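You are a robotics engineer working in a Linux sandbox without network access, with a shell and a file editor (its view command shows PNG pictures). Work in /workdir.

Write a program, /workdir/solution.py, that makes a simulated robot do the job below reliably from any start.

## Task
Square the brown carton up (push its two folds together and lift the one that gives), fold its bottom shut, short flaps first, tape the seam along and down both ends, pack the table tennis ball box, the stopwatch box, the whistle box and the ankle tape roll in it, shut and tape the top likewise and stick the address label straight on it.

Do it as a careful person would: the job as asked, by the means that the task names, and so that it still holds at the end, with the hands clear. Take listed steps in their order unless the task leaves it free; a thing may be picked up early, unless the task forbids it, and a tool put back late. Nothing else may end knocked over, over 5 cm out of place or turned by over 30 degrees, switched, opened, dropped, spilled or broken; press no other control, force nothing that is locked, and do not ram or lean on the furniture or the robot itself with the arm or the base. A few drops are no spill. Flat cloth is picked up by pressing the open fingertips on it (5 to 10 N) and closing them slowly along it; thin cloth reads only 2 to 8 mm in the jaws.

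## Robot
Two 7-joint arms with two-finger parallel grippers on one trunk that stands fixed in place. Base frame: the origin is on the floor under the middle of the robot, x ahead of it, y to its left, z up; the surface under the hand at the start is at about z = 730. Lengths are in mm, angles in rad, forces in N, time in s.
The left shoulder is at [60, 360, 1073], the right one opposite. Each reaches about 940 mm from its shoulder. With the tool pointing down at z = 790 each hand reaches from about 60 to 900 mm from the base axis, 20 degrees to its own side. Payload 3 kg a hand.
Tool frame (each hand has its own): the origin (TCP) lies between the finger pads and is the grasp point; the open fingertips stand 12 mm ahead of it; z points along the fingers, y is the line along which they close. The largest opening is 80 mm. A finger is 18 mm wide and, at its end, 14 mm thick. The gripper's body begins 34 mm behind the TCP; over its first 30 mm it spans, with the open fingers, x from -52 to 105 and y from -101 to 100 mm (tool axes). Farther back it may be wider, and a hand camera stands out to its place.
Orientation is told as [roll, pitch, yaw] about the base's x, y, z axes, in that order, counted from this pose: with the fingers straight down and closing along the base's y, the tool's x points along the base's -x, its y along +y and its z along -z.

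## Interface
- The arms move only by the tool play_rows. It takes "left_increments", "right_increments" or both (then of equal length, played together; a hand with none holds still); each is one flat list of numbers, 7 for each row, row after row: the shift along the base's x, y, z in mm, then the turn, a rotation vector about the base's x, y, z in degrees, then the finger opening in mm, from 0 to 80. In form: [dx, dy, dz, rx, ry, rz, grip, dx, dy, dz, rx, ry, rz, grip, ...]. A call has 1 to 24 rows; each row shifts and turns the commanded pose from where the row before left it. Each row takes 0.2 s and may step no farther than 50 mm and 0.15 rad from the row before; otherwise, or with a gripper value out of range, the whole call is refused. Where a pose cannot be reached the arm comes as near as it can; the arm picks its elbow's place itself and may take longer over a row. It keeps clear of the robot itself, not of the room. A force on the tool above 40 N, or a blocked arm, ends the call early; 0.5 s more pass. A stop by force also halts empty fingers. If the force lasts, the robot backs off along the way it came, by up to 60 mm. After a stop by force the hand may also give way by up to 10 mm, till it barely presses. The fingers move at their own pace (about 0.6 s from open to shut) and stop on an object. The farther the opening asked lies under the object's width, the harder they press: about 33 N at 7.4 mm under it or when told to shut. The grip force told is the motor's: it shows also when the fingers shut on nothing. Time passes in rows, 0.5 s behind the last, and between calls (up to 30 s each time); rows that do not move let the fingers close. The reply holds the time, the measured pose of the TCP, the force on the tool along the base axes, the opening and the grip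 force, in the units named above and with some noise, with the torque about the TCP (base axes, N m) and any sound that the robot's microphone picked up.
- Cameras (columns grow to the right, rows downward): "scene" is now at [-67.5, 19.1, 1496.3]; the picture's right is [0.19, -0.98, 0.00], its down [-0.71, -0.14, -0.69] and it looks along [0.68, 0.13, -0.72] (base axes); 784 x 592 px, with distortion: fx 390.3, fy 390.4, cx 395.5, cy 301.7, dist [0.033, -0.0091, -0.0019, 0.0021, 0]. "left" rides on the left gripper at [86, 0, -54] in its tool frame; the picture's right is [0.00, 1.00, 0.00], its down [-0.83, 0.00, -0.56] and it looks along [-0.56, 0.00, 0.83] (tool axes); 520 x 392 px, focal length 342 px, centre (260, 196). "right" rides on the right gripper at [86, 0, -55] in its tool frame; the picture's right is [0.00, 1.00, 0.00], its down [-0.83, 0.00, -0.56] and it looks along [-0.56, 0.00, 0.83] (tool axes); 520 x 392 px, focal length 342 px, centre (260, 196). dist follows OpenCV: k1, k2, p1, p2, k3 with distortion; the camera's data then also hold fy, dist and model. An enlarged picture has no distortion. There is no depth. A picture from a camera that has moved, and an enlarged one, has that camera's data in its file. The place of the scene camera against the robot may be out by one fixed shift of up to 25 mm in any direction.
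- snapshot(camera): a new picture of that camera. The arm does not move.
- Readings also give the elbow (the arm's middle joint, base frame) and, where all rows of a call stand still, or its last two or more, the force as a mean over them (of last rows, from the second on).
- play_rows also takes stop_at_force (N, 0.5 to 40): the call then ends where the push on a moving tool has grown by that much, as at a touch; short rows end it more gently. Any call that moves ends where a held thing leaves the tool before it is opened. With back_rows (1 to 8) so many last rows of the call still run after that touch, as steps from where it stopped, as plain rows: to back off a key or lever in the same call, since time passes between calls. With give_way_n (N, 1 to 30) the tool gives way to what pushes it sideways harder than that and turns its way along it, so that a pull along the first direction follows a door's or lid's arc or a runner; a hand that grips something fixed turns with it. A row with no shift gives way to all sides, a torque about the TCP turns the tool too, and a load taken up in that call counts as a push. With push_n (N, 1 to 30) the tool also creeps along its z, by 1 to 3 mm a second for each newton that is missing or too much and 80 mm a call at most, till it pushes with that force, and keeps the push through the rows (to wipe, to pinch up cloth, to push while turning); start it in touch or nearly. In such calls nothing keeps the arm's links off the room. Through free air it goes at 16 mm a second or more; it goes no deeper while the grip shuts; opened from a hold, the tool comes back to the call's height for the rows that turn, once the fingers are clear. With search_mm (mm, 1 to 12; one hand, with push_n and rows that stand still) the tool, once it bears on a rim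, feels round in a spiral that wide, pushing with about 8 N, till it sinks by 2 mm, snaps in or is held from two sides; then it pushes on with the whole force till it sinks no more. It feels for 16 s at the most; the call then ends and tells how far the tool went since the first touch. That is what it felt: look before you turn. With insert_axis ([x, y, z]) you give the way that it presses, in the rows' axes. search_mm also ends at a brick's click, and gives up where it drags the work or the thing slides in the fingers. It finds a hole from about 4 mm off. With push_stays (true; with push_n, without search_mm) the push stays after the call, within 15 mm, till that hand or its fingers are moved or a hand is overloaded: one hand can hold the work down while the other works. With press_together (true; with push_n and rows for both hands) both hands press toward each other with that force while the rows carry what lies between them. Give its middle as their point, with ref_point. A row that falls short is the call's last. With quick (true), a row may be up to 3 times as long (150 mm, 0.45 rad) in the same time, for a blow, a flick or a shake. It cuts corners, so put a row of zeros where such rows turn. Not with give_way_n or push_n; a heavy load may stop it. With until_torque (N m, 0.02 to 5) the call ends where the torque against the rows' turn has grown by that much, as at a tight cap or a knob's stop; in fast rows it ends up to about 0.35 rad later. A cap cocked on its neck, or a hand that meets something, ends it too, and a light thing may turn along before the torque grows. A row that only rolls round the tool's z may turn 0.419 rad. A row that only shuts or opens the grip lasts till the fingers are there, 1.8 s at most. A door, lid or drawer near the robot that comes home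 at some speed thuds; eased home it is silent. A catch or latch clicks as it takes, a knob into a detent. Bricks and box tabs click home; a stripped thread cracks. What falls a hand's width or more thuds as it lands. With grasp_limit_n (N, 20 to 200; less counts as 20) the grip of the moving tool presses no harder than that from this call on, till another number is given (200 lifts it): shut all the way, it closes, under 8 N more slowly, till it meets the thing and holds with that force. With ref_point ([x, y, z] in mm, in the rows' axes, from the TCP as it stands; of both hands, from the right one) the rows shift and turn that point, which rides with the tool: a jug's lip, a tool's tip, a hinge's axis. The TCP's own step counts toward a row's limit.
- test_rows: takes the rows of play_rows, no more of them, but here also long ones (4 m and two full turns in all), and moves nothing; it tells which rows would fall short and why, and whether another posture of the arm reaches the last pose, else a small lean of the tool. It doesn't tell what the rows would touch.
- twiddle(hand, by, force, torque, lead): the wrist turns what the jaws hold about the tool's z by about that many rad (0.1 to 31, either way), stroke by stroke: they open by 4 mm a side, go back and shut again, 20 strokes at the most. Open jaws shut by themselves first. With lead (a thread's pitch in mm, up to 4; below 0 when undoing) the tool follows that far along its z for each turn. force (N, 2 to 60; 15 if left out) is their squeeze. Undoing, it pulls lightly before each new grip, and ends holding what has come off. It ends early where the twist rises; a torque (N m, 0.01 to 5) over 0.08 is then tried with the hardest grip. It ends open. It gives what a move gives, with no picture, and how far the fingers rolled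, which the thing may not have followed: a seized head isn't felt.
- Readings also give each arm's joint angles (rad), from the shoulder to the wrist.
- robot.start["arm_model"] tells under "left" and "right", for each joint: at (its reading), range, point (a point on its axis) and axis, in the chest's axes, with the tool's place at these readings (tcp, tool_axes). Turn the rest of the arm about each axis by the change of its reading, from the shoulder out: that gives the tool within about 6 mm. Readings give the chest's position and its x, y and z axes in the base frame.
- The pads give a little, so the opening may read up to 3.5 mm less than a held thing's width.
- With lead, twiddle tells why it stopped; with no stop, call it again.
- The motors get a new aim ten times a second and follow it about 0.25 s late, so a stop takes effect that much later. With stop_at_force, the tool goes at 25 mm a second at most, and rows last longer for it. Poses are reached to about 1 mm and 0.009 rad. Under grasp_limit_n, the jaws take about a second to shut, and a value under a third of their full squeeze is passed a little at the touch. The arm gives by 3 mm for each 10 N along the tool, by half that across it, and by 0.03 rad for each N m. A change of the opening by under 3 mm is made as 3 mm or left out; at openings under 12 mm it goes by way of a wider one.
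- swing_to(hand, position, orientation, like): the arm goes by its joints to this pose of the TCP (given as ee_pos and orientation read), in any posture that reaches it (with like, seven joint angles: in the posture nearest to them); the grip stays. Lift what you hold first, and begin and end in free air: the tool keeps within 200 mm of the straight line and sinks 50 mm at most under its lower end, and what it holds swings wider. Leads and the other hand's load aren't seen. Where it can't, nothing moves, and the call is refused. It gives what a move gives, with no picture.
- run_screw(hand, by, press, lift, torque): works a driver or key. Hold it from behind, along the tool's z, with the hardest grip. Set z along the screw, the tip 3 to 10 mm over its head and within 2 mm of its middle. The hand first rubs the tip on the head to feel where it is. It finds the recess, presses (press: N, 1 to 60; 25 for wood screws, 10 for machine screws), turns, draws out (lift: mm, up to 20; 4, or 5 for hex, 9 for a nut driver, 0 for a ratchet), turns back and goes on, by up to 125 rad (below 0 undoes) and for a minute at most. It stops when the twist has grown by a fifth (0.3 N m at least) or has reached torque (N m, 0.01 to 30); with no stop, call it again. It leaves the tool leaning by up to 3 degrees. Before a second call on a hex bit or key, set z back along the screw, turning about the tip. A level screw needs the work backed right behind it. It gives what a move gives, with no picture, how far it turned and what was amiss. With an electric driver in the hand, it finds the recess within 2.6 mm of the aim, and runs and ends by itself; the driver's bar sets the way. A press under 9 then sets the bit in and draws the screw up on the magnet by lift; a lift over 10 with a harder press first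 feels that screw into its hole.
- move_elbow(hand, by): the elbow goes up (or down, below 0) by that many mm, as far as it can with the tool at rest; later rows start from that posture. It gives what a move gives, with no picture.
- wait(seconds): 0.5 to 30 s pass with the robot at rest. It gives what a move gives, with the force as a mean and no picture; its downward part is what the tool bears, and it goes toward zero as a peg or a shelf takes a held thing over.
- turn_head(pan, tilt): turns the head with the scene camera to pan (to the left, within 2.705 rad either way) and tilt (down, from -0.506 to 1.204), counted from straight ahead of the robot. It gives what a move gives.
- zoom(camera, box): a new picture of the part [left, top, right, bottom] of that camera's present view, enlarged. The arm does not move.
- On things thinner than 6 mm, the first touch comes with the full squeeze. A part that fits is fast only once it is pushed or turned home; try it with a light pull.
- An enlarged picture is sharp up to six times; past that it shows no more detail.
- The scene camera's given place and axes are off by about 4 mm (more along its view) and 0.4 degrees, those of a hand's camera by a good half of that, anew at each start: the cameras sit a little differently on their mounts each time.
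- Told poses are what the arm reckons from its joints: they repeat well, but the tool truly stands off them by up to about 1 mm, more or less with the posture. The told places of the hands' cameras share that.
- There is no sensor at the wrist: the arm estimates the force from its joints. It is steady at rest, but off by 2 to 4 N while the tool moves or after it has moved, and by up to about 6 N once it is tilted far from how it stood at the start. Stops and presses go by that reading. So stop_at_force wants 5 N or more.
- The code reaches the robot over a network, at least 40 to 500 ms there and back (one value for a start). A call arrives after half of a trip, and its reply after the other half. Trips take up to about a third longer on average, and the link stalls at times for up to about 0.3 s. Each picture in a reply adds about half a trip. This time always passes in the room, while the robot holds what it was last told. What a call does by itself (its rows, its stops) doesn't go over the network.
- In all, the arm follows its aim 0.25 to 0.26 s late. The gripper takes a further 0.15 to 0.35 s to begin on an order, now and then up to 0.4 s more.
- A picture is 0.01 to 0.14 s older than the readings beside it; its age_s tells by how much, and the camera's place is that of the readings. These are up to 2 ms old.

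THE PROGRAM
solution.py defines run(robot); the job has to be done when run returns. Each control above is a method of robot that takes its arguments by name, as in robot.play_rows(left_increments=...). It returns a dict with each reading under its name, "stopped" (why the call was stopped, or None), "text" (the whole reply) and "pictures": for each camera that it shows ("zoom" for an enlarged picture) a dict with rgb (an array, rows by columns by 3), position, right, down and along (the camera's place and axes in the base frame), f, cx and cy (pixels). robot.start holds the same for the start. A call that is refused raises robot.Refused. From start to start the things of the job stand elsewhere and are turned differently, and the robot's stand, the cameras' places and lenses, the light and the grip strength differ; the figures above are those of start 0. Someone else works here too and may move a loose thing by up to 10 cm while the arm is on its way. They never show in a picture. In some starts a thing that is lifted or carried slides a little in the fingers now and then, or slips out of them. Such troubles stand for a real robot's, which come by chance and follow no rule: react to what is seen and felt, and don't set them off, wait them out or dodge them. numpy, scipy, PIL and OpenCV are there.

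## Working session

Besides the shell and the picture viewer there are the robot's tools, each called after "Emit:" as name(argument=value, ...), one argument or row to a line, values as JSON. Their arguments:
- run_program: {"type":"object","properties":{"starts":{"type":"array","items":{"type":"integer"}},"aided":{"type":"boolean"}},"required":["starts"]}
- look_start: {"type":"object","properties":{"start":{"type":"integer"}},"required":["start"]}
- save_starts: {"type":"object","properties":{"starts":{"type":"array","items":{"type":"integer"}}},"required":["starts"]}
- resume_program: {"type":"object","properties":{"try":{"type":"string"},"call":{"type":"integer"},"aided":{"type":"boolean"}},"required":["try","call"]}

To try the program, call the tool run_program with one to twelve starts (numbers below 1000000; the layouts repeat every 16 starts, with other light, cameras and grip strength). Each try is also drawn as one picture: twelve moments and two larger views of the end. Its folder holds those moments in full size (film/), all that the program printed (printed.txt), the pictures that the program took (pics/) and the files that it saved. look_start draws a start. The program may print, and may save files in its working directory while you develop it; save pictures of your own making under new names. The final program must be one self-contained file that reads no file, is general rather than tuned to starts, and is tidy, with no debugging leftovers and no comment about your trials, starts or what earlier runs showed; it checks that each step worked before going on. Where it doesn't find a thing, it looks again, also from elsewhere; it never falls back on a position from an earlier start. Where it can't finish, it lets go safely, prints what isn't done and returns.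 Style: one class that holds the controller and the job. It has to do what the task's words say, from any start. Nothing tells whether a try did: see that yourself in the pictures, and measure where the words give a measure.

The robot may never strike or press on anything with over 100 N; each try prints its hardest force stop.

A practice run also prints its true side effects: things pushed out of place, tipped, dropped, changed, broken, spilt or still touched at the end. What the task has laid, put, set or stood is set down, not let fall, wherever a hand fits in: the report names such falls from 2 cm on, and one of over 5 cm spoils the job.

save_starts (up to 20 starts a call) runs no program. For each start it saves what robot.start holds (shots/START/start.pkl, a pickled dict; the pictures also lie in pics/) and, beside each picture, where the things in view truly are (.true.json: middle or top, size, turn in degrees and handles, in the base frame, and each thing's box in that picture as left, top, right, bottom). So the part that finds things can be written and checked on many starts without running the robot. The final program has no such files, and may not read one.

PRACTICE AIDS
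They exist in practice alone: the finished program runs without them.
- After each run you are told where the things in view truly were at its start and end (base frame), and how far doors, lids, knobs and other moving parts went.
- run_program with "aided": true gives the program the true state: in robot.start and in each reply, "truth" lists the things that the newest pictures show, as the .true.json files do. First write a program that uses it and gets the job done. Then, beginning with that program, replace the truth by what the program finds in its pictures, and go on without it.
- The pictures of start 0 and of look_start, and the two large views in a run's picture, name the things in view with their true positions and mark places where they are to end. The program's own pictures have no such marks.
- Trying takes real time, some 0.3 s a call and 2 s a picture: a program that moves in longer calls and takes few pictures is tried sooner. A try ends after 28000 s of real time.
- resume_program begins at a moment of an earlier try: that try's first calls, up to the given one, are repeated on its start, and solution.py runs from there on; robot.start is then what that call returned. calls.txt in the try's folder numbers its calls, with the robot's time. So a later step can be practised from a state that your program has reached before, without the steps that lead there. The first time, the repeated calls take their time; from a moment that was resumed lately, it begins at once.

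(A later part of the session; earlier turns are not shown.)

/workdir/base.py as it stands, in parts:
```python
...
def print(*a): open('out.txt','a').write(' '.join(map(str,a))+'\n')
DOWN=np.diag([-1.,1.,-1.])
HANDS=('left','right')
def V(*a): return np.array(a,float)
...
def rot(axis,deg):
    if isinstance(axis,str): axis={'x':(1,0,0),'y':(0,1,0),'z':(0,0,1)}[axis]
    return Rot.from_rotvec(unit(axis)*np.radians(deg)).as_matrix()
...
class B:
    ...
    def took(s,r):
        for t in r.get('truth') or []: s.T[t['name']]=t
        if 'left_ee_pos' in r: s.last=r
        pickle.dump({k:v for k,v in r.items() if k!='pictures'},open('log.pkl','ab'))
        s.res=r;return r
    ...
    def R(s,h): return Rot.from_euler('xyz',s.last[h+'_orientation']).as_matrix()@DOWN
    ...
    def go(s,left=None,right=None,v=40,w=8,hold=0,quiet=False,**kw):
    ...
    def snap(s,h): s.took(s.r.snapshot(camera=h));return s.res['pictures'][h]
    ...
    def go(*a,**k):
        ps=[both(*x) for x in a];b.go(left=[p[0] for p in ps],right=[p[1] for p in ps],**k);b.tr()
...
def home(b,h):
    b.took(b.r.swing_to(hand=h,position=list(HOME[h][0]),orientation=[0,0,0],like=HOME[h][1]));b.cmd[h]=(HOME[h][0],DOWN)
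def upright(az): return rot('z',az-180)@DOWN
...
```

View /workdir/v/m.png

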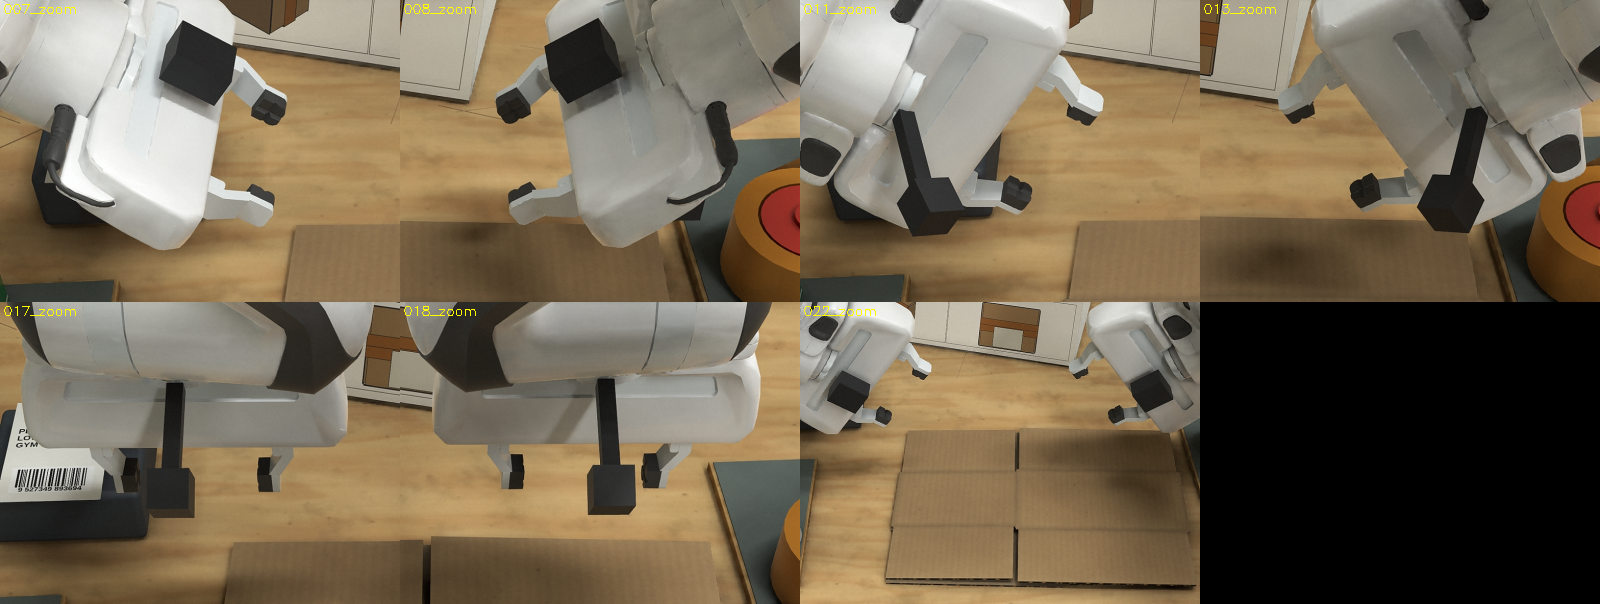

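```bash
cd /workdir
cat base.py > solution.py && cat >> solution.py <<'EOF'
def main(b):
    D=[]
    def keep(tag):
        p=dict(next(iter(b.res['pictures'].values())));p['rgb']=cv2.imencode('.png',p['rgb'])[1]
        pickle.dump(dict(tag=tag,pic=p,truth=dict(b.T),state={k:v for k,v in b.last.items() if k not in('pictures','truth','text')}),open('data.pkl','ab'))
    def see(tag,P,half): b.see(P,half,keys=());keep(tag)
    def pos(n): return V(*b.T[n]['centre'])
    b.took(b.r.turn_head(pan=0,tilt=.85));home(b,'left');home(b,'right')
    b.took(b.r.snapshot(camera='scene'));b.scene=b.res['pictures']['scene'];keep('scene')
    see('survey',(560,40,730),620)
    M=rot('z',b.T['brown carton']['yaw']);c=pos('brown carton')+M@V(80,0,0)
    see('flat',c,300);see('goods',pos('gear board'),220);see('gun',pos('red tape gun'),240);see('label',pos('address label'),150)
    T0={n:pos(n) for n in b.T if 'centre' in b.T[n]}
    def moved(tag):
        for n in T0:
            if np.linalg.norm(pos(n)-T0[n])>4 and 'flap' not in n and 'wall' not in n: print('MOVED',tag,b.last['t'],n,T0[n],pos(n),b.T[n].get('yaw'),b.T[n].get('tilt'));T0[n]=pos(n)
    for x,y,z,t,az in ((470,170,1000,45,90),(640,110,880,55,60)):
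        b.go(left=(V(x,y,z),rot('x',-t)@upright(az)),right=(V(x,-y,z),rot('x',t)@upright(-az)),quiet=True)
        for h in HANDS:see('cal '+h,b.pos(h)+b.R(h)@V(-41,0,-66),120)
    moved('cal');home(b,'left');home(b,'right')
    b.go(left=(c+Z*40,DOWN),quiet=True);b.snap('left');keep('w flat');moved('carton');b.go(left=(c+Z*200,),quiet=True);home(b,'left')
    g=b.T['red tape gun'];G=rot('z',g['yaw']);P=V(*g['handles'][0])+G@V(50,0,0)
    b.go(right=(P+Z*70,G@DOWN,60),quiet=True);b.snap('right');keep('w gun');moved('gun');home(b,'right')
    for name in ('table tennis ball box','stopwatch box','whistle box','ankle tape roll'):
        for k in range(2):
            t=b.T[name];w,h=t['size'][1:];az=(t['yaw']-45)%180+45
            if 'roll' in name: az=140
            P=V(*t['centre'])+Z*(h/2-3);b.go(left=(P+Z*60,rot('z',az-90)@rot('x',15)@upright(90),80),quiet=True);b.snap('left');keep('w '+name);moved(name)
            if np.linalg.norm(pos(name)-t['centre'])<4:break
        b.go(left=(P,None,w+18),v=20,quiet=True);b.go(left=(P,None,0),hold=3,grasp_limit_n=20,quiet=True)
        try:
            b.go(left=[(P+Z*200,),(P+V(0,-250,200),),(P+Z*200,),(P+Z*20,)],quiet=True);b.snap('left');print('HELD',name,pos(name)-t['centre'],b.T[name]['tilt'],b.last['left_gripper_width']);keep('held '+name)
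            b.go(left=(P+Z*3,),quiet=True);b.go(left=(None,None,w+18),hold=2,quiet=True);b.go(left=(P+Z*70,),quiet=True)
        except Exception:
            b.go(left=(b.pos('left')+Z*50,None,80),quiet=True);home(b,'left');see('lost',(560,40,730),620);moved('lost')
    home(b,'left');see('end',(560,40,730),620);moved('end')
EOF
```

```text
(no output)
```

Emit:
run_program(
  starts=[16,17,18,19,20,21,22,23],
  aided=true,
)

```text
start 16: the program ran to its end; ended at 108 s after 62 calls; force stops 0; side effects: none; picture: runs/040_start16/film.png
truly, at the start (base frame, mm): table tennis ball box middle [531.0, 422.0, 761.0], turned 3.0 degrees; brown carton inside top [525.0, 24.0, 813.0], turned -92.0 degrees; stopwatch box middle [580.0, 345.0, 755.0], turned 3.0 degrees; whistle box middle [470.0, 344.0, 754.0], turned 3.0 degrees; ankle tape roll middle [504.0, 272.0, 759.0], turned 3.0 degrees; address label middle [732.0, 255.0, 805.0], turned -88.0 degrees; brown carton back bottom flap middle [473.0, -134.0, 741.0], turned to 0.0 degrees (shut 90.0, open 0.0); brown carton back wall middle [564.0, -137.0, 741.0], turned to 178.0 degrees (shut 90.0, open 0.0); brown carton front bottom flap middle [478.0, 26.0, 732.0], turned to 0.0 degrees (shut 90.0, open 0.0); brown carton right bottom flap middle [476.0, -165.0, 735.0], turned to -0.0 degrees (shut 90.0, open 0.0); brown carton left bottom flap middle [483.0, 56.0, 738.0], turned to 0.0 degrees (shut 90.0, open 0.0); gear board middle [535.0, 347.0, 735.0], turned 3.0 degrees; brown carton left wall middle [570.0, 53.0, 738.0], turned to 2.0 degrees (shut 90.0, open 0.0); brown carton back top flap middle [655.0, -140.0, 741.0], turned to 0.0 degrees (shut 90.0, open 0.0);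 brown carton front top flap middle [661.0, 20.0, 732.0], turned to 0.0 degrees (shut 90.0, open 0.0); brown carton left top flap middle [658.0, 50.0, 738.0], turned to 0.0 degrees (shut 90.0, open 0.0)
truly, at the end (base frame, mm): brown carton middle [569.0, 23.0, 732.0], turned -92.0 degrees; table tennis ball box middle [530.0, 423.0, 761.0], turned 2.0 degrees; brown carton inside top [525.0, 24.0, 813.0], turned -92.0 degrees; stopwatch box middle [580.0, 345.0, 755.0], turned 3.0 degrees; whistle box middle [470.0, 344.0, 754.0], turned 3.0 degrees; ankle tape roll middle [504.0, 272.0, 759.0], turned 5.0 degrees; address label middle [732.0, 255.0, 805.0], turned -88.0 degrees; gear board middle [535.0, 347.0, 735.0], turned 3.0 degrees; red tape gun middle [607.0, -352.0, 769.0], turned 3.0 degrees; tape gun board middle [614.0, -357.0, 735.0], turned -87.0 degrees; brown carton right bottom flap middle [476.0, -165.0, 735.0], turned to -0.0 degrees (shut 90.0, open 0.0); brown carton back bottom flap middle [473.0, -134.0, 741.0], turned to 0.0 degrees (shut 90.0, open 0.0); brown carton right wall middle [563.0, -168.0, 735.0], turned to 2.0 degrees (shut 90.0, open 0.0); brown carton back wall middle [564.0, -137.0, 741.0], turned to 178.0 degrees (shut 90.0, open 0.0); brown carton right top flap middle [651.0, -170.0, 735.0], turned to -0.0 degrees (shut 90.0, open 0.0); brown carton back top flap middle [655.0, -140.0, 741.0], turned to 0.0 degrees (shut 90.0, open 0.0)
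truly, parts that move: brown carton back bottom flap turns from 90 (shut) to 0 (open) degrees: 0 at the start, 0 to 0 on the way, 0 at the end; brown carton back wall turns from 90 (shut) to 0 (open) degrees: 178 at the start, 178 to 178 on the way, 178 at the end; brown carton front bottom flap turns from 90 (shut) to 0 (open) degrees: 0 at the start, 0 to 0 on the way, 0 at the end; brown carton right bottom flap turns from 90 (shut) to 0 (open) degrees: -0 at the start, -0 to -0 on the way, -0 at the end; brown carton left bottom flap turns from 90 (shut) to 0 (open) degrees: 0 at the start, 0 to 0 on the way, 0 at the end; brown carton left wall turns from 90 (shut) to 0 (open) degrees: 2 at the start, 2 to 2 on the way, 2 at the end; brown carton back top flap turns from 90 (shut) to 0 (open) degrees: 0 at the start, 0 to 0 on the way, 0 at the end; brown carton front top flap turns from 90 (shut) to 0 (open) degrees: 0 at the start, 0 to 0 on the way, 0 at the end

start 17: the program ran to its end; ended at 69 s after 48 calls; force stops 1, the hardest at 57 N; side effects: none; picture: runs/040_start17/film.png
truly, at the start (base frame, mm): brown carton middle [658.0, 55.0, 732.0], turned -90.0 degrees; table tennis ball box middle [514.0, 314.0, 761.0], turned 95.0 degrees; brown carton inside top [613.0, 55.0, 813.0], turned -90.0 degrees; stopwatch box middle [590.0, 366.0, 755.0], turned 95.0 degrees; whistle box middle [595.0, 256.0, 754.0], turned 95.0 degrees; ankle tape roll middle [666.0, 293.0, 759.0], turned 95.0 degrees; address label middle [797.0, 295.0, 805.0], turned -90.0 degrees; gear board middle [589.0, 321.0, 735.0], turned 95.0 degrees; brown carton back bottom flap middle [567.0, -105.0, 741.0], turned to 0.0 degrees (shut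 90.0, open 0.0); brown carton back wall middle [658.0, -105.0, 741.0], turned to 178.0 degrees (shut 90.0, open 0.0); brown carton front bottom flap middle [567.0, 55.0, 732.0], turned to 0.0 degrees (shut 90.0, open 0.0); blue plug middle [763.0, 454.0, 737.0], turned 90.0 degrees; brown carton left bottom flap middle [571.0, 85.0, 738.0], turned to 0.0 degrees (shut 90.0, open 0.0); blue plug middle [763.0, 486.0, 737.0], turned 90.0 degrees; yellow plug middle [763.0, 514.0, 737.0], turned 90.0 degrees; label feeder middle [823.0, 295.0, 767.0], turned -90.0 degrees
truly, at the end (base frame, mm): brown carton middle [658.0, 55.0, 732.0], turned -90.0 degrees; table tennis ball box middle [526.0, 282.0, 761.0], turned 95.0 degrees; brown carton inside top [613.0, 55.0, 813.0], turned -90.0 degrees; stopwatch box middle [590.0, 366.0, 755.0], turned 95.0 degrees; whistle box middle [595.0, 256.0, 754.0], turned 95.0 degrees; ankle tape roll middle [666.0, 293.0, 759.0], turned 95.0 degrees; gear board middle [589.0, 321.0, 735.0], turned 95.0 degrees; brown carton left bottom flap middle [571.0, 85.0, 738.0], turned to 0.0 degrees (shut 90.0, open 0.0); brown carton left wall middle [658.0, 85.0, 738.0], turned to 2.0 degrees (shut 90.0, open 0.0); brown carton front bottom flap middle [567.0, 55.0, 732.0], turned to 0.0 degrees (shut 90.0, open 0.0); brown carton left top flap middle [745.0, 85.0, 738.0], turned to 0.0 degrees (shut 90.0, open 0.0); label feeder middle [823.0, 295.0, 767.0], turned -90.0 degrees; brown carton front top flap middle [749.0, 55.0, 732.0], turned to 0.0 degrees (shut 90.0, open 0.0); blue plug middle [763.0, 454.0, 737.0], turned 90.0 degrees; blue plug middle [763.0, 486.0, 737.0], turned 90.0 degrees; yellow plug middle [763.0, 514.0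, 737.0], turned 90.0 degrees
truly, parts that move: brown carton back bottom flap turns from 90 (shut) to 0 (open) degrees: 0 at the start, 0 to 0 on the way, 0 at the end; brown carton back wall turns from 90 (shut) to 0 (open) degrees: 178 at the start, 178 to 178 on the way, 178 at the end; brown carton front bottom flap turns from 90 (shut) to 0 (open) degrees: 0 at the start, 0 to 0 on the way, 0 at the end; brown carton left bottom flap turns from 90 (shut) to 0 (open) degrees: 0 at the start, 0 to 0 on the way, 0 at the end; brown carton back top flap turns from 90 (shut) to 0 (open) degrees: 0 at the start, 0 to 0 on the way, 0 at the end; brown carton left wall turns from 90 (shut) to 0 (open) degrees: 2 at the start, 2 to 2 on the way, 2 at the end; brown carton front top flap turns from 90 (shut) to 0 (open) degrees: 0 at the start, 0 to 0 on the way, 0 at the end; brown carton right bottom flap turns from 90 (shut) to 0 (open) degrees: -0 at the start, -0 to -0 on the way, -0 at the end

start 18: the program ran to its end; ended at 109 s after 62 calls; force stops 0; side effects: table tennis ball box was let fall 3 cm into its place; picture: runs/040_start18/film.png
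truly, at the start (base frame, mm): brown carton middle [566.0, -69.0, 732.0], turned 17.0 degrees; table tennis ball box middle [550.0, 274.0, 761.0], turned -175.0 degrees; brown carton inside top [579.0, -111.0, 813.0], turned 17.0 degrees; stopwatch box middle [498.0, 350.0, 755.0], turned -175.0 degrees; whistle box middle [608.0, 355.0, 754.0], turned -175.0 degrees; ankle tape roll middle [571.0, 426.0, 759.0], turned -175.0 degrees; address label middle [735.0, 213.0, 805.0], turned -68.0 degrees; gear board middle [543.0, 349.0, 735.0], turned -175.0 degrees; brown carton left wall middle [537.0, -78.0, 738.0], turned to 2.0 degrees (shut 90.0, open 0.0); brown carton left bottom flap middle [563.0, -161.0, 738.0], turned to 0.0 degrees (shut 90.0, open 0.0); brown carton front bottom flap middle [593.0, -156.0, 732.0], turned to 0.0 degrees (shut 90.0, open 0.0); brown carton left top flap middle [511.0, 6.0, 738.0], turned to 0.0 degrees (shut 90.0, open 0.0); blue plug middle [713.0, 404.0, 737.0], turned 90.0 degrees; blue plug middle [713.0, 436.0, 737.0], turned 90.0 degrees; brown carton front top flap middle [539.0, 19.0, 732.0], turned to 0.0 degrees (shut 90.0, open 0.0); yellow plug middle [713.0, 464.0, 737.0], turned 90.0 degrees
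truly, at the end (base frame, mm): brown carton middle [566.0, -69.0, 732.0], turned 17.0 degrees; table tennis ball box middle [552.0, 275.0, 761.0], turned -173.0 degrees; brown carton inside top [579.0, -111.0, 813.0], turned 17.0 degrees; stopwatch box middle [498.0, 351.0, 755.0], turned -175.0 degrees; whistle box middle [608.0, 357.0, 754.0], turned -175.0 degrees; ankle tape roll middle [572.0, 426.0, 759.0], turned -175.0 degrees; address label middle [735.0, 213.0, 805.0], turned -68.0 degrees; gear board middle [543.0, 349.0, 735.0], turned -175.0 degrees; red tape gun middle [617.0, -356.0, 769.0], turned -8.0 degrees; tape gun board middle [623.0, -362.0, 735.0], turned -98.0 degrees; brown carton left bottom flap middle [563.0, -161.0, 738.0], turned to 0.0 degrees (shut 90.0, open 0.0); brown carton front bottom flap middle [593.0, -156.0, 732.0], turned to 0.0 degrees (shut 90.0, open 0.0); brown carton left wall middle [537.0, -78.0, 738.0], turned to 2.0 degrees (shut 90.0, open 0.0); blue plug middle [713.0, 404.0, 737.0], turned 90.0 degrees; blue plug middle [713.0, 436.0, 737.0], turned 90.0 degrees
truly, parts that move: brown carton left wall turns from 90 (shut) to 0 (open) degrees: 2 at the start, 2 to 2 on the way, 2 at the end; brown carton left bottom flap turns from 90 (shut) to 0 (open) degrees: 0 at the start, 0 to 0 on the way, 0 at the end; brown carton front bottom flap turns from 90 (shut) to 0 (open) degrees: 0 at the start, 0 to 0 on the way, 0 at the end; brown carton left top flap turns from 90 (shut) to 0 (open) degrees: 0 at the start, 0 to 0 on the way, 0 at the end; brown carton front top flap turns from 90 (shut) to 0 (open) degrees: 0 at the start, 0 to 0 on the way, 0 at the end; brown carton back wall turns from 90 (shut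) to 0 (open) degrees: 178 at the start, 178 to 178 on the way, 178 at the end; brown carton back bottom flap turns from 90 (shut) to 0 (open) degrees: 0 at the start, 0 to 0 on the way, 0 at the end; brown carton back top flap turns from 90 (shut) to 0 (open) degrees: 0 at the start, 0 to 0 on the way, 0 at the end

start 19: the program ran to its end; ended at 79 s after 48 calls; force stops 1, the hardest at 44 N; side effects: gear balls is still touched; picture: runs/040_start19/film.png
truly, at the start (base frame, mm): brown carton middle [573.0, 62.0, 732.0], turned -75.0 degrees; table tennis ball box middle [614.0, 326.0, 761.0], turned -86.0 degrees; brown carton inside top [530.0, 51.0, 813.0], turned -75.0 degrees; stopwatch box middle [537.0, 276.0, 755.0], turned -86.0 degrees; whistle box middle [535.0, 386.0, 754.0], turned -86.0 degrees; ankle tape roll middle [463.0, 352.0, 759.0], turned -86.0 degrees; address label middle [736.0, 272.0, 805.0], turned -108.0 degrees; brown carton back bottom flap middle [525.0, -116.0, 741.0], turned to 0.0 degrees (shut 90.0, open 0.0); brown carton right bottom flap middle [537.0, -144.0, 735.0], turned to -0.0 degrees (shut 90.0, open 0.0); brown carton front bottom flap middle [485.0, 39.0, 732.0], turned to 0.0 degrees (shut 90.0, open 0.0); brown carton back wall middle [614.0, -92.0, 741.0], turned to 178.0 degrees (shut 90.0, open 0.0); brown carton left bottom flap middle [481.0, 69.0, 738.0], turned to 0.0 degrees (shut 90.0, open 0.0); brown carton left wall middle [565.0, 91.0, 738.0], turned to 2.0 degrees (shut 90.0, open 0.0); gear board middle [539.0, 322.0, 735.0], turned -86.0 degrees; brown carton back top flap middle [702.0, -69.0, 741.0], turned to 0.0 degrees (shut 90.0, open 0.0); brown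 carton front top flap middle [661.0, 86.0, 732.0], turned to 0.0 degrees (shut 90.0, open 0.0)
truly, at the end (base frame, mm): brown carton middle [573.0, 62.0, 732.0], turned -75.0 degrees; table tennis ball box middle [607.0, 367.0, 762.0], turned -88.0 degrees; brown carton inside top [530.0, 51.0, 813.0], turned -75.0 degrees; stopwatch box middle [538.0, 277.0, 755.0], turned -86.0 degrees; whistle box middle [535.0, 386.0, 754.0], turned -86.0 degrees; ankle tape roll middle [463.0, 352.0, 759.0], turned -86.0 degrees; address label middle [736.0, 272.0, 805.0], turned -108.0 degrees; gear board middle [539.0, 322.0, 735.0], turned -86.0 degrees; label feeder middle [761.0, 264.0, 767.0], turned -108.0 degrees; brown carton left top flap middle [650.0, 114.0, 738.0], turned to 0.0 degrees (shut 90.0, open 0.0); brown carton left wall middle [565.0, 91.0, 738.0], turned to 2.0 degrees (shut 90.0, open 0.0); brown carton left bottom flap middle [481.0, 69.0, 738.0], turned to 0.0 degrees (shut 90.0, open 0.0); brown carton front top flap middle [661.0, 86.0, 732.0], turned to 0.0 degrees (shut 90.0, open 0.0); brown carton front bottom flap middle [485.0, 39.0, 732.0], turned to 0.0 degrees (shut 90.0, open 0.0); blue lead middle [883.0, 470.0, 733.0]; red tape gun middle [615.0, -359.0, 769.0], turned 3.0 degrees
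truly, parts that move: brown carton back bottom flap turns from 90 (shut) to 0 (open) degrees: 0 at the start, 0 to 0 on the way, 0 at the end; brown carton right bottom flap turns from 90 (shut) to 0 (open) degrees: -0 at the start, -0 to -0 on the way, -0 at the end; brown carton front bottom flap turns from 90 (shut) to 0 (open) degrees: 0 at the start, 0 to 0 on the way, 0 at the end; brown carton back wall turns from 90 (shut) to 0 (open) degrees: 178 at the start, 178 to 178 on the way, 178 at the end; brown carton left bottom flap turns from 90 (shut) to 0 (open) degrees: 0 at the start, 0 to 0 on the way, 0 at the end; brown carton left wall turns from 90 (shut) to 0 (open) degrees: 2 at the start, 2 to 2 on the way, 2 at the end; brown carton back top flap turns from 90 (shut) to 0 (open) degrees: 0 at the start, 0 to 0 on the way, 0 at the end; brown carton front top flap turns from 90 (shut) to 0 (open) degrees: 0 at the start, 0 to 0 on the way, 0 at the end

start 20: the program ran to its end; ended at 5 s after 5 calls; force stops 0; side effects: none; picture: runs/040_start20/film.png
truly, at the start (base frame, mm): table tennis ball box middle [324.0, 408.0, 761.0], turned 85.0 degrees; brown carton inside top [365.0, 136.0, 813.0], turned -94.0 degrees; stopwatch box middle [408.0, 445.0, 755.0], turned 85.0 degrees; whistle box middle [393.0, 336.0, 754.0], turned 85.0 degrees; ankle tape roll middle [469.0, 359.0, 759.0], turned 85.0 degrees; address label middle [589.0, 260.0, 805.0], turned -70.0 degrees; gear board middle [399.0, 401.0, 735.0], turned 85.0 degrees; yellow plug middle [563.0, 514.0, 737.0], turned 90.0 degrees; blue plug middle [563.0, 486.0, 737.0], turned 90.0 degrees; yellow plug middle [563.0, 546.0, 737.0], turned 90.0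 degrees; red plug middle [563.0, 574.0, 737.0], turned 90.0 degrees; blue plug middle [563.0, 454.0, 737.0], turned 90.0 degrees; red plug middle [563.0, 606.0, 737.0], turned 90.0 degrees; brown carton left top flap middle [499.0, 158.0, 738.0], turned to 0.0 degrees (shut 90.0, open 0.0); brown carton front top flap middle [501.0, 127.0, 732.0], turned to 0.0 degrees (shut 90.0, open 0.0); brown carton back top flap middle [491.0, -32.0, 741.0], turned to 0.0 degrees (shut 90.0, open 0.0)
truly, at the end (base frame, mm): table tennis ball box middle [324.0, 408.0, 761.0], turned 85.0 degrees; brown carton inside top [365.0, 136.0, 813.0], turned -94.0 degrees; stopwatch box middle [408.0, 445.0, 755.0], turned 85.0 degrees; whistle box middle [393.0, 336.0, 754.0], turned 85.0 degrees; ankle tape roll middle [469.0, 359.0, 759.0], turned 85.0 degrees; address label middle [589.0, 260.0, 805.0], turned -70.0 degrees; red tape gun middle [471.0, -337.0, 769.0], turned 4.0 degrees; tape gun board middle [478.0, -341.0, 735.0], turned -86.0 degrees; gear board middle [399.0, 401.0, 735.0], turned 85.0 degrees; label feeder middle [613.0, 269.0, 767.0], turned -70.0 degrees; brown carton left wall middle [412.0, 163.0, 738.0], turned to 2.0 degrees (shut 90.0, open 0.0); blue plug middle [563.0, 454.0, 737.0], turned 90.0 degrees; brown carton left top flap middle [499.0, 158.0, 738.0], turned to 0.0 degrees (shut 90.0, open 0.0); blue plug middle [563.0, 486.0, 737.0], turned 90.0 degrees; brown carton left bottom flap middle [324.0, 168.0, 738.0], turned to 0.0 degrees (shut 90.0, open 0.0); brown carton front top flap middle [501.0, 127.0, 732.0], turned to 0.0 degrees (shut 90.0, open 0.0)
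truly, parts that move: brown carton left top flap turns from 90 (shut) to 0 (open) degrees: 0 at the start, 0 to 0 on the way, 0 at the end; brown carton front top flap turns from 90 (shut) to 0 (open) degrees: 0 at the start, 0 to 0 on the way, 0 at the end; brown carton back top flap turns from 90 (shut) to 0 (open) degrees: 0 at the start, 0 to 0 on the way, 0 at the end; brown carton left wall turns from 90 (shut) to 0 (open) degrees: 2 at the start, 2 to 2 on the way, 2 at the end; brown carton back wall turns from 90 (shut) to 0 (open) degrees: 178 at the start, 178 to 178 on the way, 178 at the end; brown carton left bottom flap turns from 90 (shut) to 0 (open) degrees: 0 at the start, 0 to 0 on the way, 0 at the end; brown carton front bottom flap turns from 90 (shut) to 0 (open) degrees: 0 at the start, 0 to 0 on the way, 0 at the end; brown carton back bottom flap turns from 90 (shut) to 0 (open) degrees: 0 at the start, 0 to 0 on the way, 0 at the end

start 21: the program ran to its end; ended at 99 s after 62 calls; force stops 0; side effects: none; picture: runs/040_start21/film.png
truly, at the start (base frame, mm): brown carton middle [608.0, 5.0, 732.0], turned -90.0 degrees; table tennis ball box middle [633.0, 260.0, 761.0], turned -90.0 degrees; brown carton inside top [563.0, 5.0, 813.0], turned -90.0 degrees; stopwatch box middle [553.0, 215.0, 755.0], turned -90.0 degrees; whistle box middle [558.0, 325.0, 754.0], turned -90.0 degrees; ankle tape roll middle [484.0, 295.0, 759.0], turned -90.0 degrees; address label middle [747.0, 245.0, 805.0], turned -90.0 degrees; brown carton back bottom flap middle [517.0, -155.0, 741.0], turned to 0.0 degrees (shut 90.0, open 0.0); brown carton front bottom flap middle [517.0, 5.0, 732.0], turned to 0.0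 degrees (shut 90.0, open 0.0); gear board middle [558.0, 260.0, 735.0], turned -90.0 degrees; brown carton left bottom flap middle [521.0, 35.0, 738.0], turned to 0.0 degrees (shut 90.0, open 0.0); brown carton right bottom flap middle [521.0, -185.0, 735.0], turned to -0.0 degrees (shut 90.0, open 0.0); brown carton back wall middle [608.0, -155.0, 741.0], turned to 178.0 degrees (shut 90.0, open 0.0); brown carton left wall middle [608.0, 35.0, 738.0], turned to 2.0 degrees (shut 90.0, open 0.0); blue plug middle [713.0, 404.0, 737.0], turned 90.0 degrees; blue plug middle [713.0, 436.0, 737.0], turned 90.0 degrees
truly, at the end (base frame, mm): brown carton middle [608.0, 5.0, 732.0], turned -90.0 degrees; table tennis ball box middle [633.0, 260.0, 761.0], turned -90.0 degrees; brown carton inside top [563.0, 5.0, 813.0], turned -90.0 degrees; stopwatch box middle [552.0, 215.0, 755.0], turned -90.0 degrees; whistle box middle [558.0, 325.0, 754.0], turned -90.0 degrees; ankle tape roll middle [483.0, 295.0, 759.0], turned -90.0 degrees; address label middle [747.0, 245.0, 805.0], turned -90.0 degrees; red tape gun middle [612.0, -384.0, 769.0], turned 0.0 degrees; gear board middle [558.0, 260.0, 735.0], turned -90.0 degrees; brown carton right bottom flap middle [521.0, -185.0, 735.0], turned to -0.0 degrees (shut 90.0, open 0.0); brown carton back bottom flap middle [517.0, -155.0, 741.0], turned to 0.0 degrees (shut 90.0, open 0.0); tape gun board middle [618.0, -390.0, 735.0], turned -90.0 degrees; brown carton right wall middle [608.0, -185.0, 735.0], turned to 2.0 degrees (shut 90.0, open 0.0); brown carton back wall middle [608.0, -155.0, 741.0], turned to 178.0 degrees (shut 90.0, open 0.0); blue plug middle [713.0, 404.0, 737.0], turned 90.0 degrees;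 blue plug middle [713.0, 436.0, 737.0], turned 90.0 degrees
truly, parts that move: brown carton back bottom flap turns from 90 (shut) to 0 (open) degrees: 0 at the start, 0 to 0 on the way, 0 at the end; brown carton front bottom flap turns from 90 (shut) to 0 (open) degrees: 0 at the start, 0 to 0 on the way, 0 at the end; brown carton left bottom flap turns from 90 (shut) to 0 (open) degrees: 0 at the start, 0 to 0 on the way, 0 at the end; brown carton right bottom flap turns from 90 (shut) to 0 (open) degrees: -0 at the start, -0 to -0 on the way, -0 at the end; brown carton back wall turns from 90 (shut) to 0 (open) degrees: 178 at the start, 178 to 178 on the way, 178 at the end; brown carton left wall turns from 90 (shut) to 0 (open) degrees: 2 at the start, 2 to 2 on the way, 2 at the end; brown carton back top flap turns from 90 (shut) to 0 (open) degrees: 0 at the start, 0 to 0 on the way, 0 at the end; brown carton front top flap turns from 90 (shut) to 0 (open) degrees: 0 at the start, 0 to 0 on the way, 0 at the end

start 22: the program ran to its end; ended at 94 s after 62 calls; force stops 0; side effects: none; picture: runs/040_start22/film.png
truly, at the start (base frame, mm): brown carton middle [555.0, 57.0, 732.0], turned -71.0 degrees; table tennis ball box middle [627.0, 344.0, 761.0], turned -99.0 degrees; brown carton inside top [512.0, 43.0, 813.0], turned -71.0 degrees; stopwatch box middle [541.0, 312.0, 755.0], turned -99.0 degrees; whistle box middle [563.0, 420.0, 754.0], turned -99.0 degrees; ankle tape roll middle [485.0, 402.0, 759.0], turned -99.0 degrees; address label middle [759.0, 338.0, 805.0], turned -110.0 degrees; brown carton back bottom flap middle [521.0, -124.0, 741.0], turned to 0.0 degrees (shut 90.0, open 0.0);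 brown carton front bottom flap middle [468.0, 27.0, 732.0], turned to 0.0 degrees (shut 90.0, open 0.0); gear board middle [553.0, 356.0, 735.0], turned -99.0 degrees; brown carton back wall middle [607.0, -94.0, 741.0], turned to 178.0 degrees (shut 90.0, open 0.0); brown carton left bottom flap middle [462.0, 57.0, 738.0], turned to 0.0 degrees (shut 90.0, open 0.0); brown carton left wall middle [545.0, 86.0, 738.0], turned to 2.0 degrees (shut 90.0, open 0.0); brown carton back top flap middle [694.0, -64.0, 741.0], turned to 0.0 degrees (shut 90.0, open 0.0); blue plug middle [713.0, 504.0, 737.0], turned 90.0 degrees; blue plug middle [713.0, 536.0, 737.0], turned 90.0 degrees
truly, at the end (base frame, mm): brown carton middle [555.0, 57.0, 732.0], turned -71.0 degrees; table tennis ball box middle [627.0, 344.0, 761.0], turned -99.0 degrees; brown carton inside top [512.0, 43.0, 813.0], turned -71.0 degrees; stopwatch box middle [541.0, 312.0, 755.0], turned -99.0 degrees; whistle box middle [563.0, 421.0, 754.0], turned -99.0 degrees; ankle tape roll middle [485.0, 402.0, 759.0], turned -99.0 degrees; address label middle [759.0, 338.0, 805.0], turned -110.0 degrees; gear board middle [553.0, 356.0, 735.0], turned -99.0 degrees; red tape gun middle [615.0, -327.0, 769.0], turned 6.0 degrees; tape gun board middle [622.0, -332.0, 735.0], turned -84.0 degrees; brown carton right bottom flap middle [535.0, -151.0, 735.0], turned to -0.0 degrees (shut 90.0, open 0.0); brown carton back bottom flap middle [521.0, -124.0, 741.0], turned to 0.0 degrees (shut 90.0, open 0.0); brown carton left wall middle [545.0, 86.0, 738.0], turned to 2.0 degrees (shut 90.0, open 0.0); brown carton left bottom flap middle [462.0, 57.0, 738.0], turned to 0.0 degrees (shut 90.0, open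 0.0); brown carton left top flap middle [627.0, 114.0, 738.0], turned to 0.0 degrees (shut 90.0, open 0.0); brown carton back wall middle [607.0, -94.0, 741.0], turned to 178.0 degrees (shut 90.0, open 0.0)
truly, parts that move: brown carton back bottom flap turns from 90 (shut) to 0 (open) degrees: 0 at the start, 0 to 0 on the way, 0 at the end; brown carton front bottom flap turns from 90 (shut) to 0 (open) degrees: 0 at the start, 0 to 0 on the way, 0 at the end; brown carton back wall turns from 90 (shut) to 0 (open) degrees: 178 at the start, 178 to 178 on the way, 178 at the end; brown carton left bottom flap turns from 90 (shut) to 0 (open) degrees: 0 at the start, 0 to 0 on the way, 0 at the end; brown carton left wall turns from 90 (shut) to 0 (open) degrees: 2 at the start, 2 to 2 on the way, 2 at the end; brown carton back top flap turns from 90 (shut) to 0 (open) degrees: 0 at the start, 0 to 0 on the way, 0 at the end; brown carton front top flap turns from 90 (shut) to 0 (open) degrees: 0 at the start, 0 to 0 on the way, 0 at the end; brown carton left top flap turns from 90 (shut) to 0 (open) degrees: 0 at the start, 0 to 0 on the way, 0 at the end

start 23: the program ran to its end; ended at 91 s after 62 calls; force stops 0; side effects: none; picture: runs/040_start23/film.png
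truly, at the start (base frame, mm): brown carton middle [535.0, 53.0, 732.0], turned -80.0 degrees; table tennis ball box middle [518.0, 294.0, 761.0], turned -95.0 degrees; brown carton inside top [491.0, 46.0, 813.0], turned -80.0 degrees; stopwatch box middle [435.0, 256.0, 755.0], turned -95.0 degrees; whistle box middle [449.0, 365.0, 754.0], turned -95.0 degrees; ankle tape roll middle [373.0, 342.0, 759.0], turned -95.0 degrees; address label middle [671.0, 261.0, 805.0], turned -90.0 degrees; brown carton back bottom flap middle [472.0, -120.0, 741.0], turned to 0.0 degrees (shut 90.0, open 0.0); brown carton back wall middle [562.0, -104.0, 741.0], turned to 178.0 degrees (shut 90.0, open 0.0); brown carton front bottom flap middle [445.0, 37.0, 732.0], turned to 0.0 degrees (shut 90.0, open 0.0); brown carton left bottom flap middle [443.0, 68.0, 738.0], turned to 0.0 degrees (shut 90.0, open 0.0); brown carton left wall middle [529.0, 83.0, 738.0], turned to 2.0 degrees (shut 90.0, open 0.0); brown carton back top flap middle [652.0, -88.0, 741.0], turned to 0.0 degrees (shut 90.0, open 0.0); brown carton front top flap middle [625.0, 69.0, 732.0], turned to 0.0 degrees (shut 90.0, open 0.0); brown carton left top flap middle [615.0, 98.0, 738.0], turned to 0.0 degrees (shut 90.0, open 0.0); blue plug middle [613.0, 454.0, 737.0], turned 90.0 degrees
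truly, at the end (base frame, mm): brown carton middle [535.0, 53.0, 732.0], turned -80.0 degrees; table tennis ball box middle [519.0, 294.0, 761.0], turned -95.0 degrees; brown carton inside top [491.0, 46.0, 813.0], turned -80.0 degrees; stopwatch box middle [436.0, 256.0, 755.0], turned -95.0 degrees; whistle box middle [450.0, 365.0, 754.0], turned -96.0 degrees; ankle tape roll middle [374.0, 342.0, 759.0], turned -95.0 degrees; address label middle [671.0, 261.0, 805.0], turned -90.0 degrees; red tape gun middle [511.0, -327.0, 769.0], turned 2.0 degrees; gear board middle [444.0, 300.0, 735.0], turned -95.0 degrees; tape gun board middle [517.0, -333.0, 735.0], turned -88.0 degrees; brown carton right bottom flap middle [482.0, -149.0, 735.0], turned to -0.0 degrees (shut 90.0, open 0.0); brown carton back bottom flap middle [472.0, -120.0, 741.0], turned to 0.0 degrees (shut 90.0, open 0.0); blue plug middle [613.0, 454.0, 737.0], turned 90.0 degrees; label feeder middle [697.0, 261.0, 767.0], turned -90.0 degrees; brown carton right wall middle [568.0, -134.0, 735.0], turned to 2.0 degrees (shut 90.0, open 0.0); blue plug middle [613.0, 486.0, 737.0], turned 90.0 degrees
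truly, parts that move: brown carton back bottom flap turns from 90 (shut) to 0 (open) degrees: 0 at the start, 0 to 0 on the way, 0 at the end; brown carton back wall turns from 90 (shut) to 0 (open) degrees: 178 at the start, 178 to 178 on the way, 178 at the end; brown carton front bottom flap turns from 90 (shut) to 0 (open) degrees: 0 at the start, 0 to 0 on the way, 0 at the end; brown carton left bottom flap turns from 90 (shut) to 0 (open) degrees: 0 at the start, 0 to 0 on the way, 0 at the end; brown carton left wall turns from 90 (shut) to 0 (open) degrees: 2 at the start, 2 to 2 on the way, 2 at the end; brown carton back top flap turns from 90 (shut) to 0 (open) degrees: 0 at the start, 0 to 0 on the way, 0 at the end; brown carton front top flap turns from 90 (shut) to 0 (open) degrees: 0 at the start, 0 to 0 on the way, 0 at the end; brown carton left top flap turns from 90 (shut) to 0 (open) degrees: 0 at the start, 0 to 0 on the way, 0 at the end
```

```bash
cd /workdir; for d in $(ls -d runs/* | tail -8); do echo $d; grep -v "^   T" $d/out.txt | cut -c1-200; done
```

```text
runs/040_start16
MOVED gun 35.6 blue plug [713. 436. 737.] [713. 404. 737.] 90.0 90
HELD table tennis ball box [0. 0. 5.] 3 40.0
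L [531. 422. 782.] e [ 1.2 -0.2  8.5] 0.1 F [-7.0, -1.0, 21.6] w 40.3 ey 393 [-0.2  0.4  0.1  2.3 -0.1  0.7 -0. ]
L [531. 422. 782.] e [1.8 0.  8.4] 0.3 F [-0.7, -0.1, -1.9] w 60.3 ey 393 [-0.2  0.4  0.1  2.3 -0.1  0.7 -0. ]
MOVED stopwatch box 56.6 blue plug [713. 404. 737.] [713. 436. 737.] 90.0 90
HELD stopwatch box [ 0.  1. 21.] 0 51.0
HELD whistle box [ 0.  0. 20.] 0 39.0
HELD ankle tape roll [ 0.  0. 16.] 0 52.0
runs/040_start17
MOVED table tennis ball box 38.7 table tennis ball box [514. 314. 761.] [526. 287. 761.] 95.0 0
MOVED table tennis ball box 38.7 yellow plug [763. 514. 737.] [763. 546. 737.] 90.0 90
MOVED table tennis ball box 39.7 yellow plug [763. 546. 737.] [763. 514. 737.] 90.0 90
HELD table tennis ball box [-1.  0. 20.] 0 41.0
MOVED stopwatch box 53.8 yellow plug [763. 514. 737.] [763. 546. 737.] 90.0 90
HELD stopwatch box [ 0.  0. 20.] 0 50.9
MOVED whistle box 67.4 table tennis ball box [526. 287. 761.] [526. 282. 761.] 95.0 0
MOVED whistle box 67.4 yellow plug [763. 546. 737.] [763. 514. 737.] 90.0 90
   ! stopped in row 3 (left hand): the force on the tool passed its limit at 57 N (the readings are from after the stop); the commanded pose is now the measured one
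)
         ~~~~^^^
  File "solution.py", line 293, in main
    b.go(left=(P,None,w+18),v=20,quiet=True);b.go(left=(P,None,0),hold=3,grasp_limit_n=20,quiet=True)
    ~~~~^^^^^^^^^^^^^^^^^^^^^^^^^^^^^^^^^^^^
  File "solution.py", line 72, in go
    if 'stop_at_force' not in kw: s.see();raise Exception('stopped')
                                          ^^^^^^^^^^^^^^^^^^^^^^^^^^
Exception: stopped

runs/040_start18
MOVED table tennis ball box 43.7 yellow plug [713. 464. 737.] [713. 496. 737.] 90.0 90
   ! stopped in row 4 (left hand): the held thing left the tool; the commanded pose is now the measured one
HELD stopwatch box [ 0.  1. 20.] 0 51.0
HELD whistle box [ 0.  2. 16.] 1 38.9
MOVED ankle tape roll 90.4 blue plug [713. 436. 737.] [713. 404. 737.] 90.0 90
HELD ankle tape roll [ 1.  0. 20.] 0 51.9
MOVED end 108.3 blue plug [713. 404. 737.] [713. 436. 737.] 90.0 90
runs/040_start19
MOVED table tennis ball box 42.8 table tennis ball box [614. 326. 761.] [605. 367. 761.] -86.0 0
HELD table tennis ball box [ 0.  1. 21.] 0 40.8
HELD stopwatch box [ 0.  0. 21.] 0 51.0
   ! stopped in row 3 (left hand): the force on the tool passed its limit at 44 N (the readings are from after the stop); the commanded pose is now the measured one
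)
         ~~~~^^^
  File "solution.py", line 293, in main
    b.go(left=(P,None,w+18),v=20,quiet=True);b.go(left=(P,None,0),hold=3,grasp_limit_n=20,quiet=True)
    ~~~~^^^^^^^^^^^^^^^^^^^^^^^^^^^^^^^^^^^^
  File "solution.py", line 72, in go
    if 'stop_at_force' not in kw: s.see();raise Exception('stopped')
                                          ^^^^^^^^^^^^^^^^^^^^^^^^^^
Exception: stopped

runs/040_start20
Traceback (most recent call last):
  File "solution.py", line 158, in run
    try: main(b)
         ~~~~^^^
  File "solution.py", line 274, in main
    M=rot('z',b.T['brown carton']['yaw']);c=pos('brown carton')+M@V(80,0,0)
              ~~~^^^^^^^^^^^^^^^^
KeyError: 'brown carton'

runs/040_start21
MOVED carton 26.6 blue plug [713. 436. 737.] [713. 404. 737.] 90.0 90
MOVED gun 33.1 blue plug [713. 404. 737.] [713. 436. 737.] 90.0 90
HELD table tennis ball box [-1.  0. 20.] 0 40.6
HELD stopwatch box [-1.  0. 15.] 0 50.8
HELD whistle box [-1.  0. 20.] 0 39.4
HELD ankle tape roll [ 0.  0. 21.] 0 53.0
MOVED end 98.9 blue plug [713. 436. 737.] [713. 404. 737.] 90.0 90
runs/040_start22
HELD table tennis ball box [ 0.  0. 20.] 0 40.7
HELD stopwatch box [ 0.  0. 20.] 0 51.0
HELD whistle box [ 0.  1. 20.] 0 39.1
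HELD ankle tape roll [ 0.  0. 21.] 0 53.8
runs/040_start23
MOVED gun 30.3 blue plug [613. 486. 737.] [613. 454. 737.] 90.0 90
MOVED table tennis ball box 35.9 blue plug [613. 454. 737.] [613. 486. 737.] 90.0 90
HELD table tennis ball box [ 1. -1. 20.] 0 40.6
HELD stopwatch box [ 0.  0. 21.] 0 50.9
MOVED whistle box 62.6 yellow plug [613. 514. 737.] [613. 546. 737.] 90.0 90
HELD whistle box [ 1. -1. 20.] 0 38.9
HELD ankle tape roll [ 1.  0. 22.] 0 53.4
```

```bash
cd /workdir
python3 - <<'EOF'
s=open('solution.py').read()
s=s.replace("M=rot('z',b.T['brown carton']['yaw']);c=pos('brown carton')+M@V(80,0,0)","M=rot('z',b.T['brown carton inside']['yaw']);c=pos('brown carton left wall')+M@V(110,0,-6)")
s=s.replace("and 'flap' not in n","and 'plug' not in n and 'flap' not in n")
s=s.replace("P=V(*t['centre'])+Z*(h/2-3)","P=V(*t['centre'])+Z*(h/2-(12 if h>35 else 3))")
s=s.replace("b.go(left=(P,None,w+18),v=20,quiet=True)","b.go(left=(P+Z*25,None,w+14),v=20,quiet=True);b.go(left=(P,),v=5,quiet=True,stop_at_force=10)")
open('solution.py','w').write(s)
EOF
```

```text
(no output)
```

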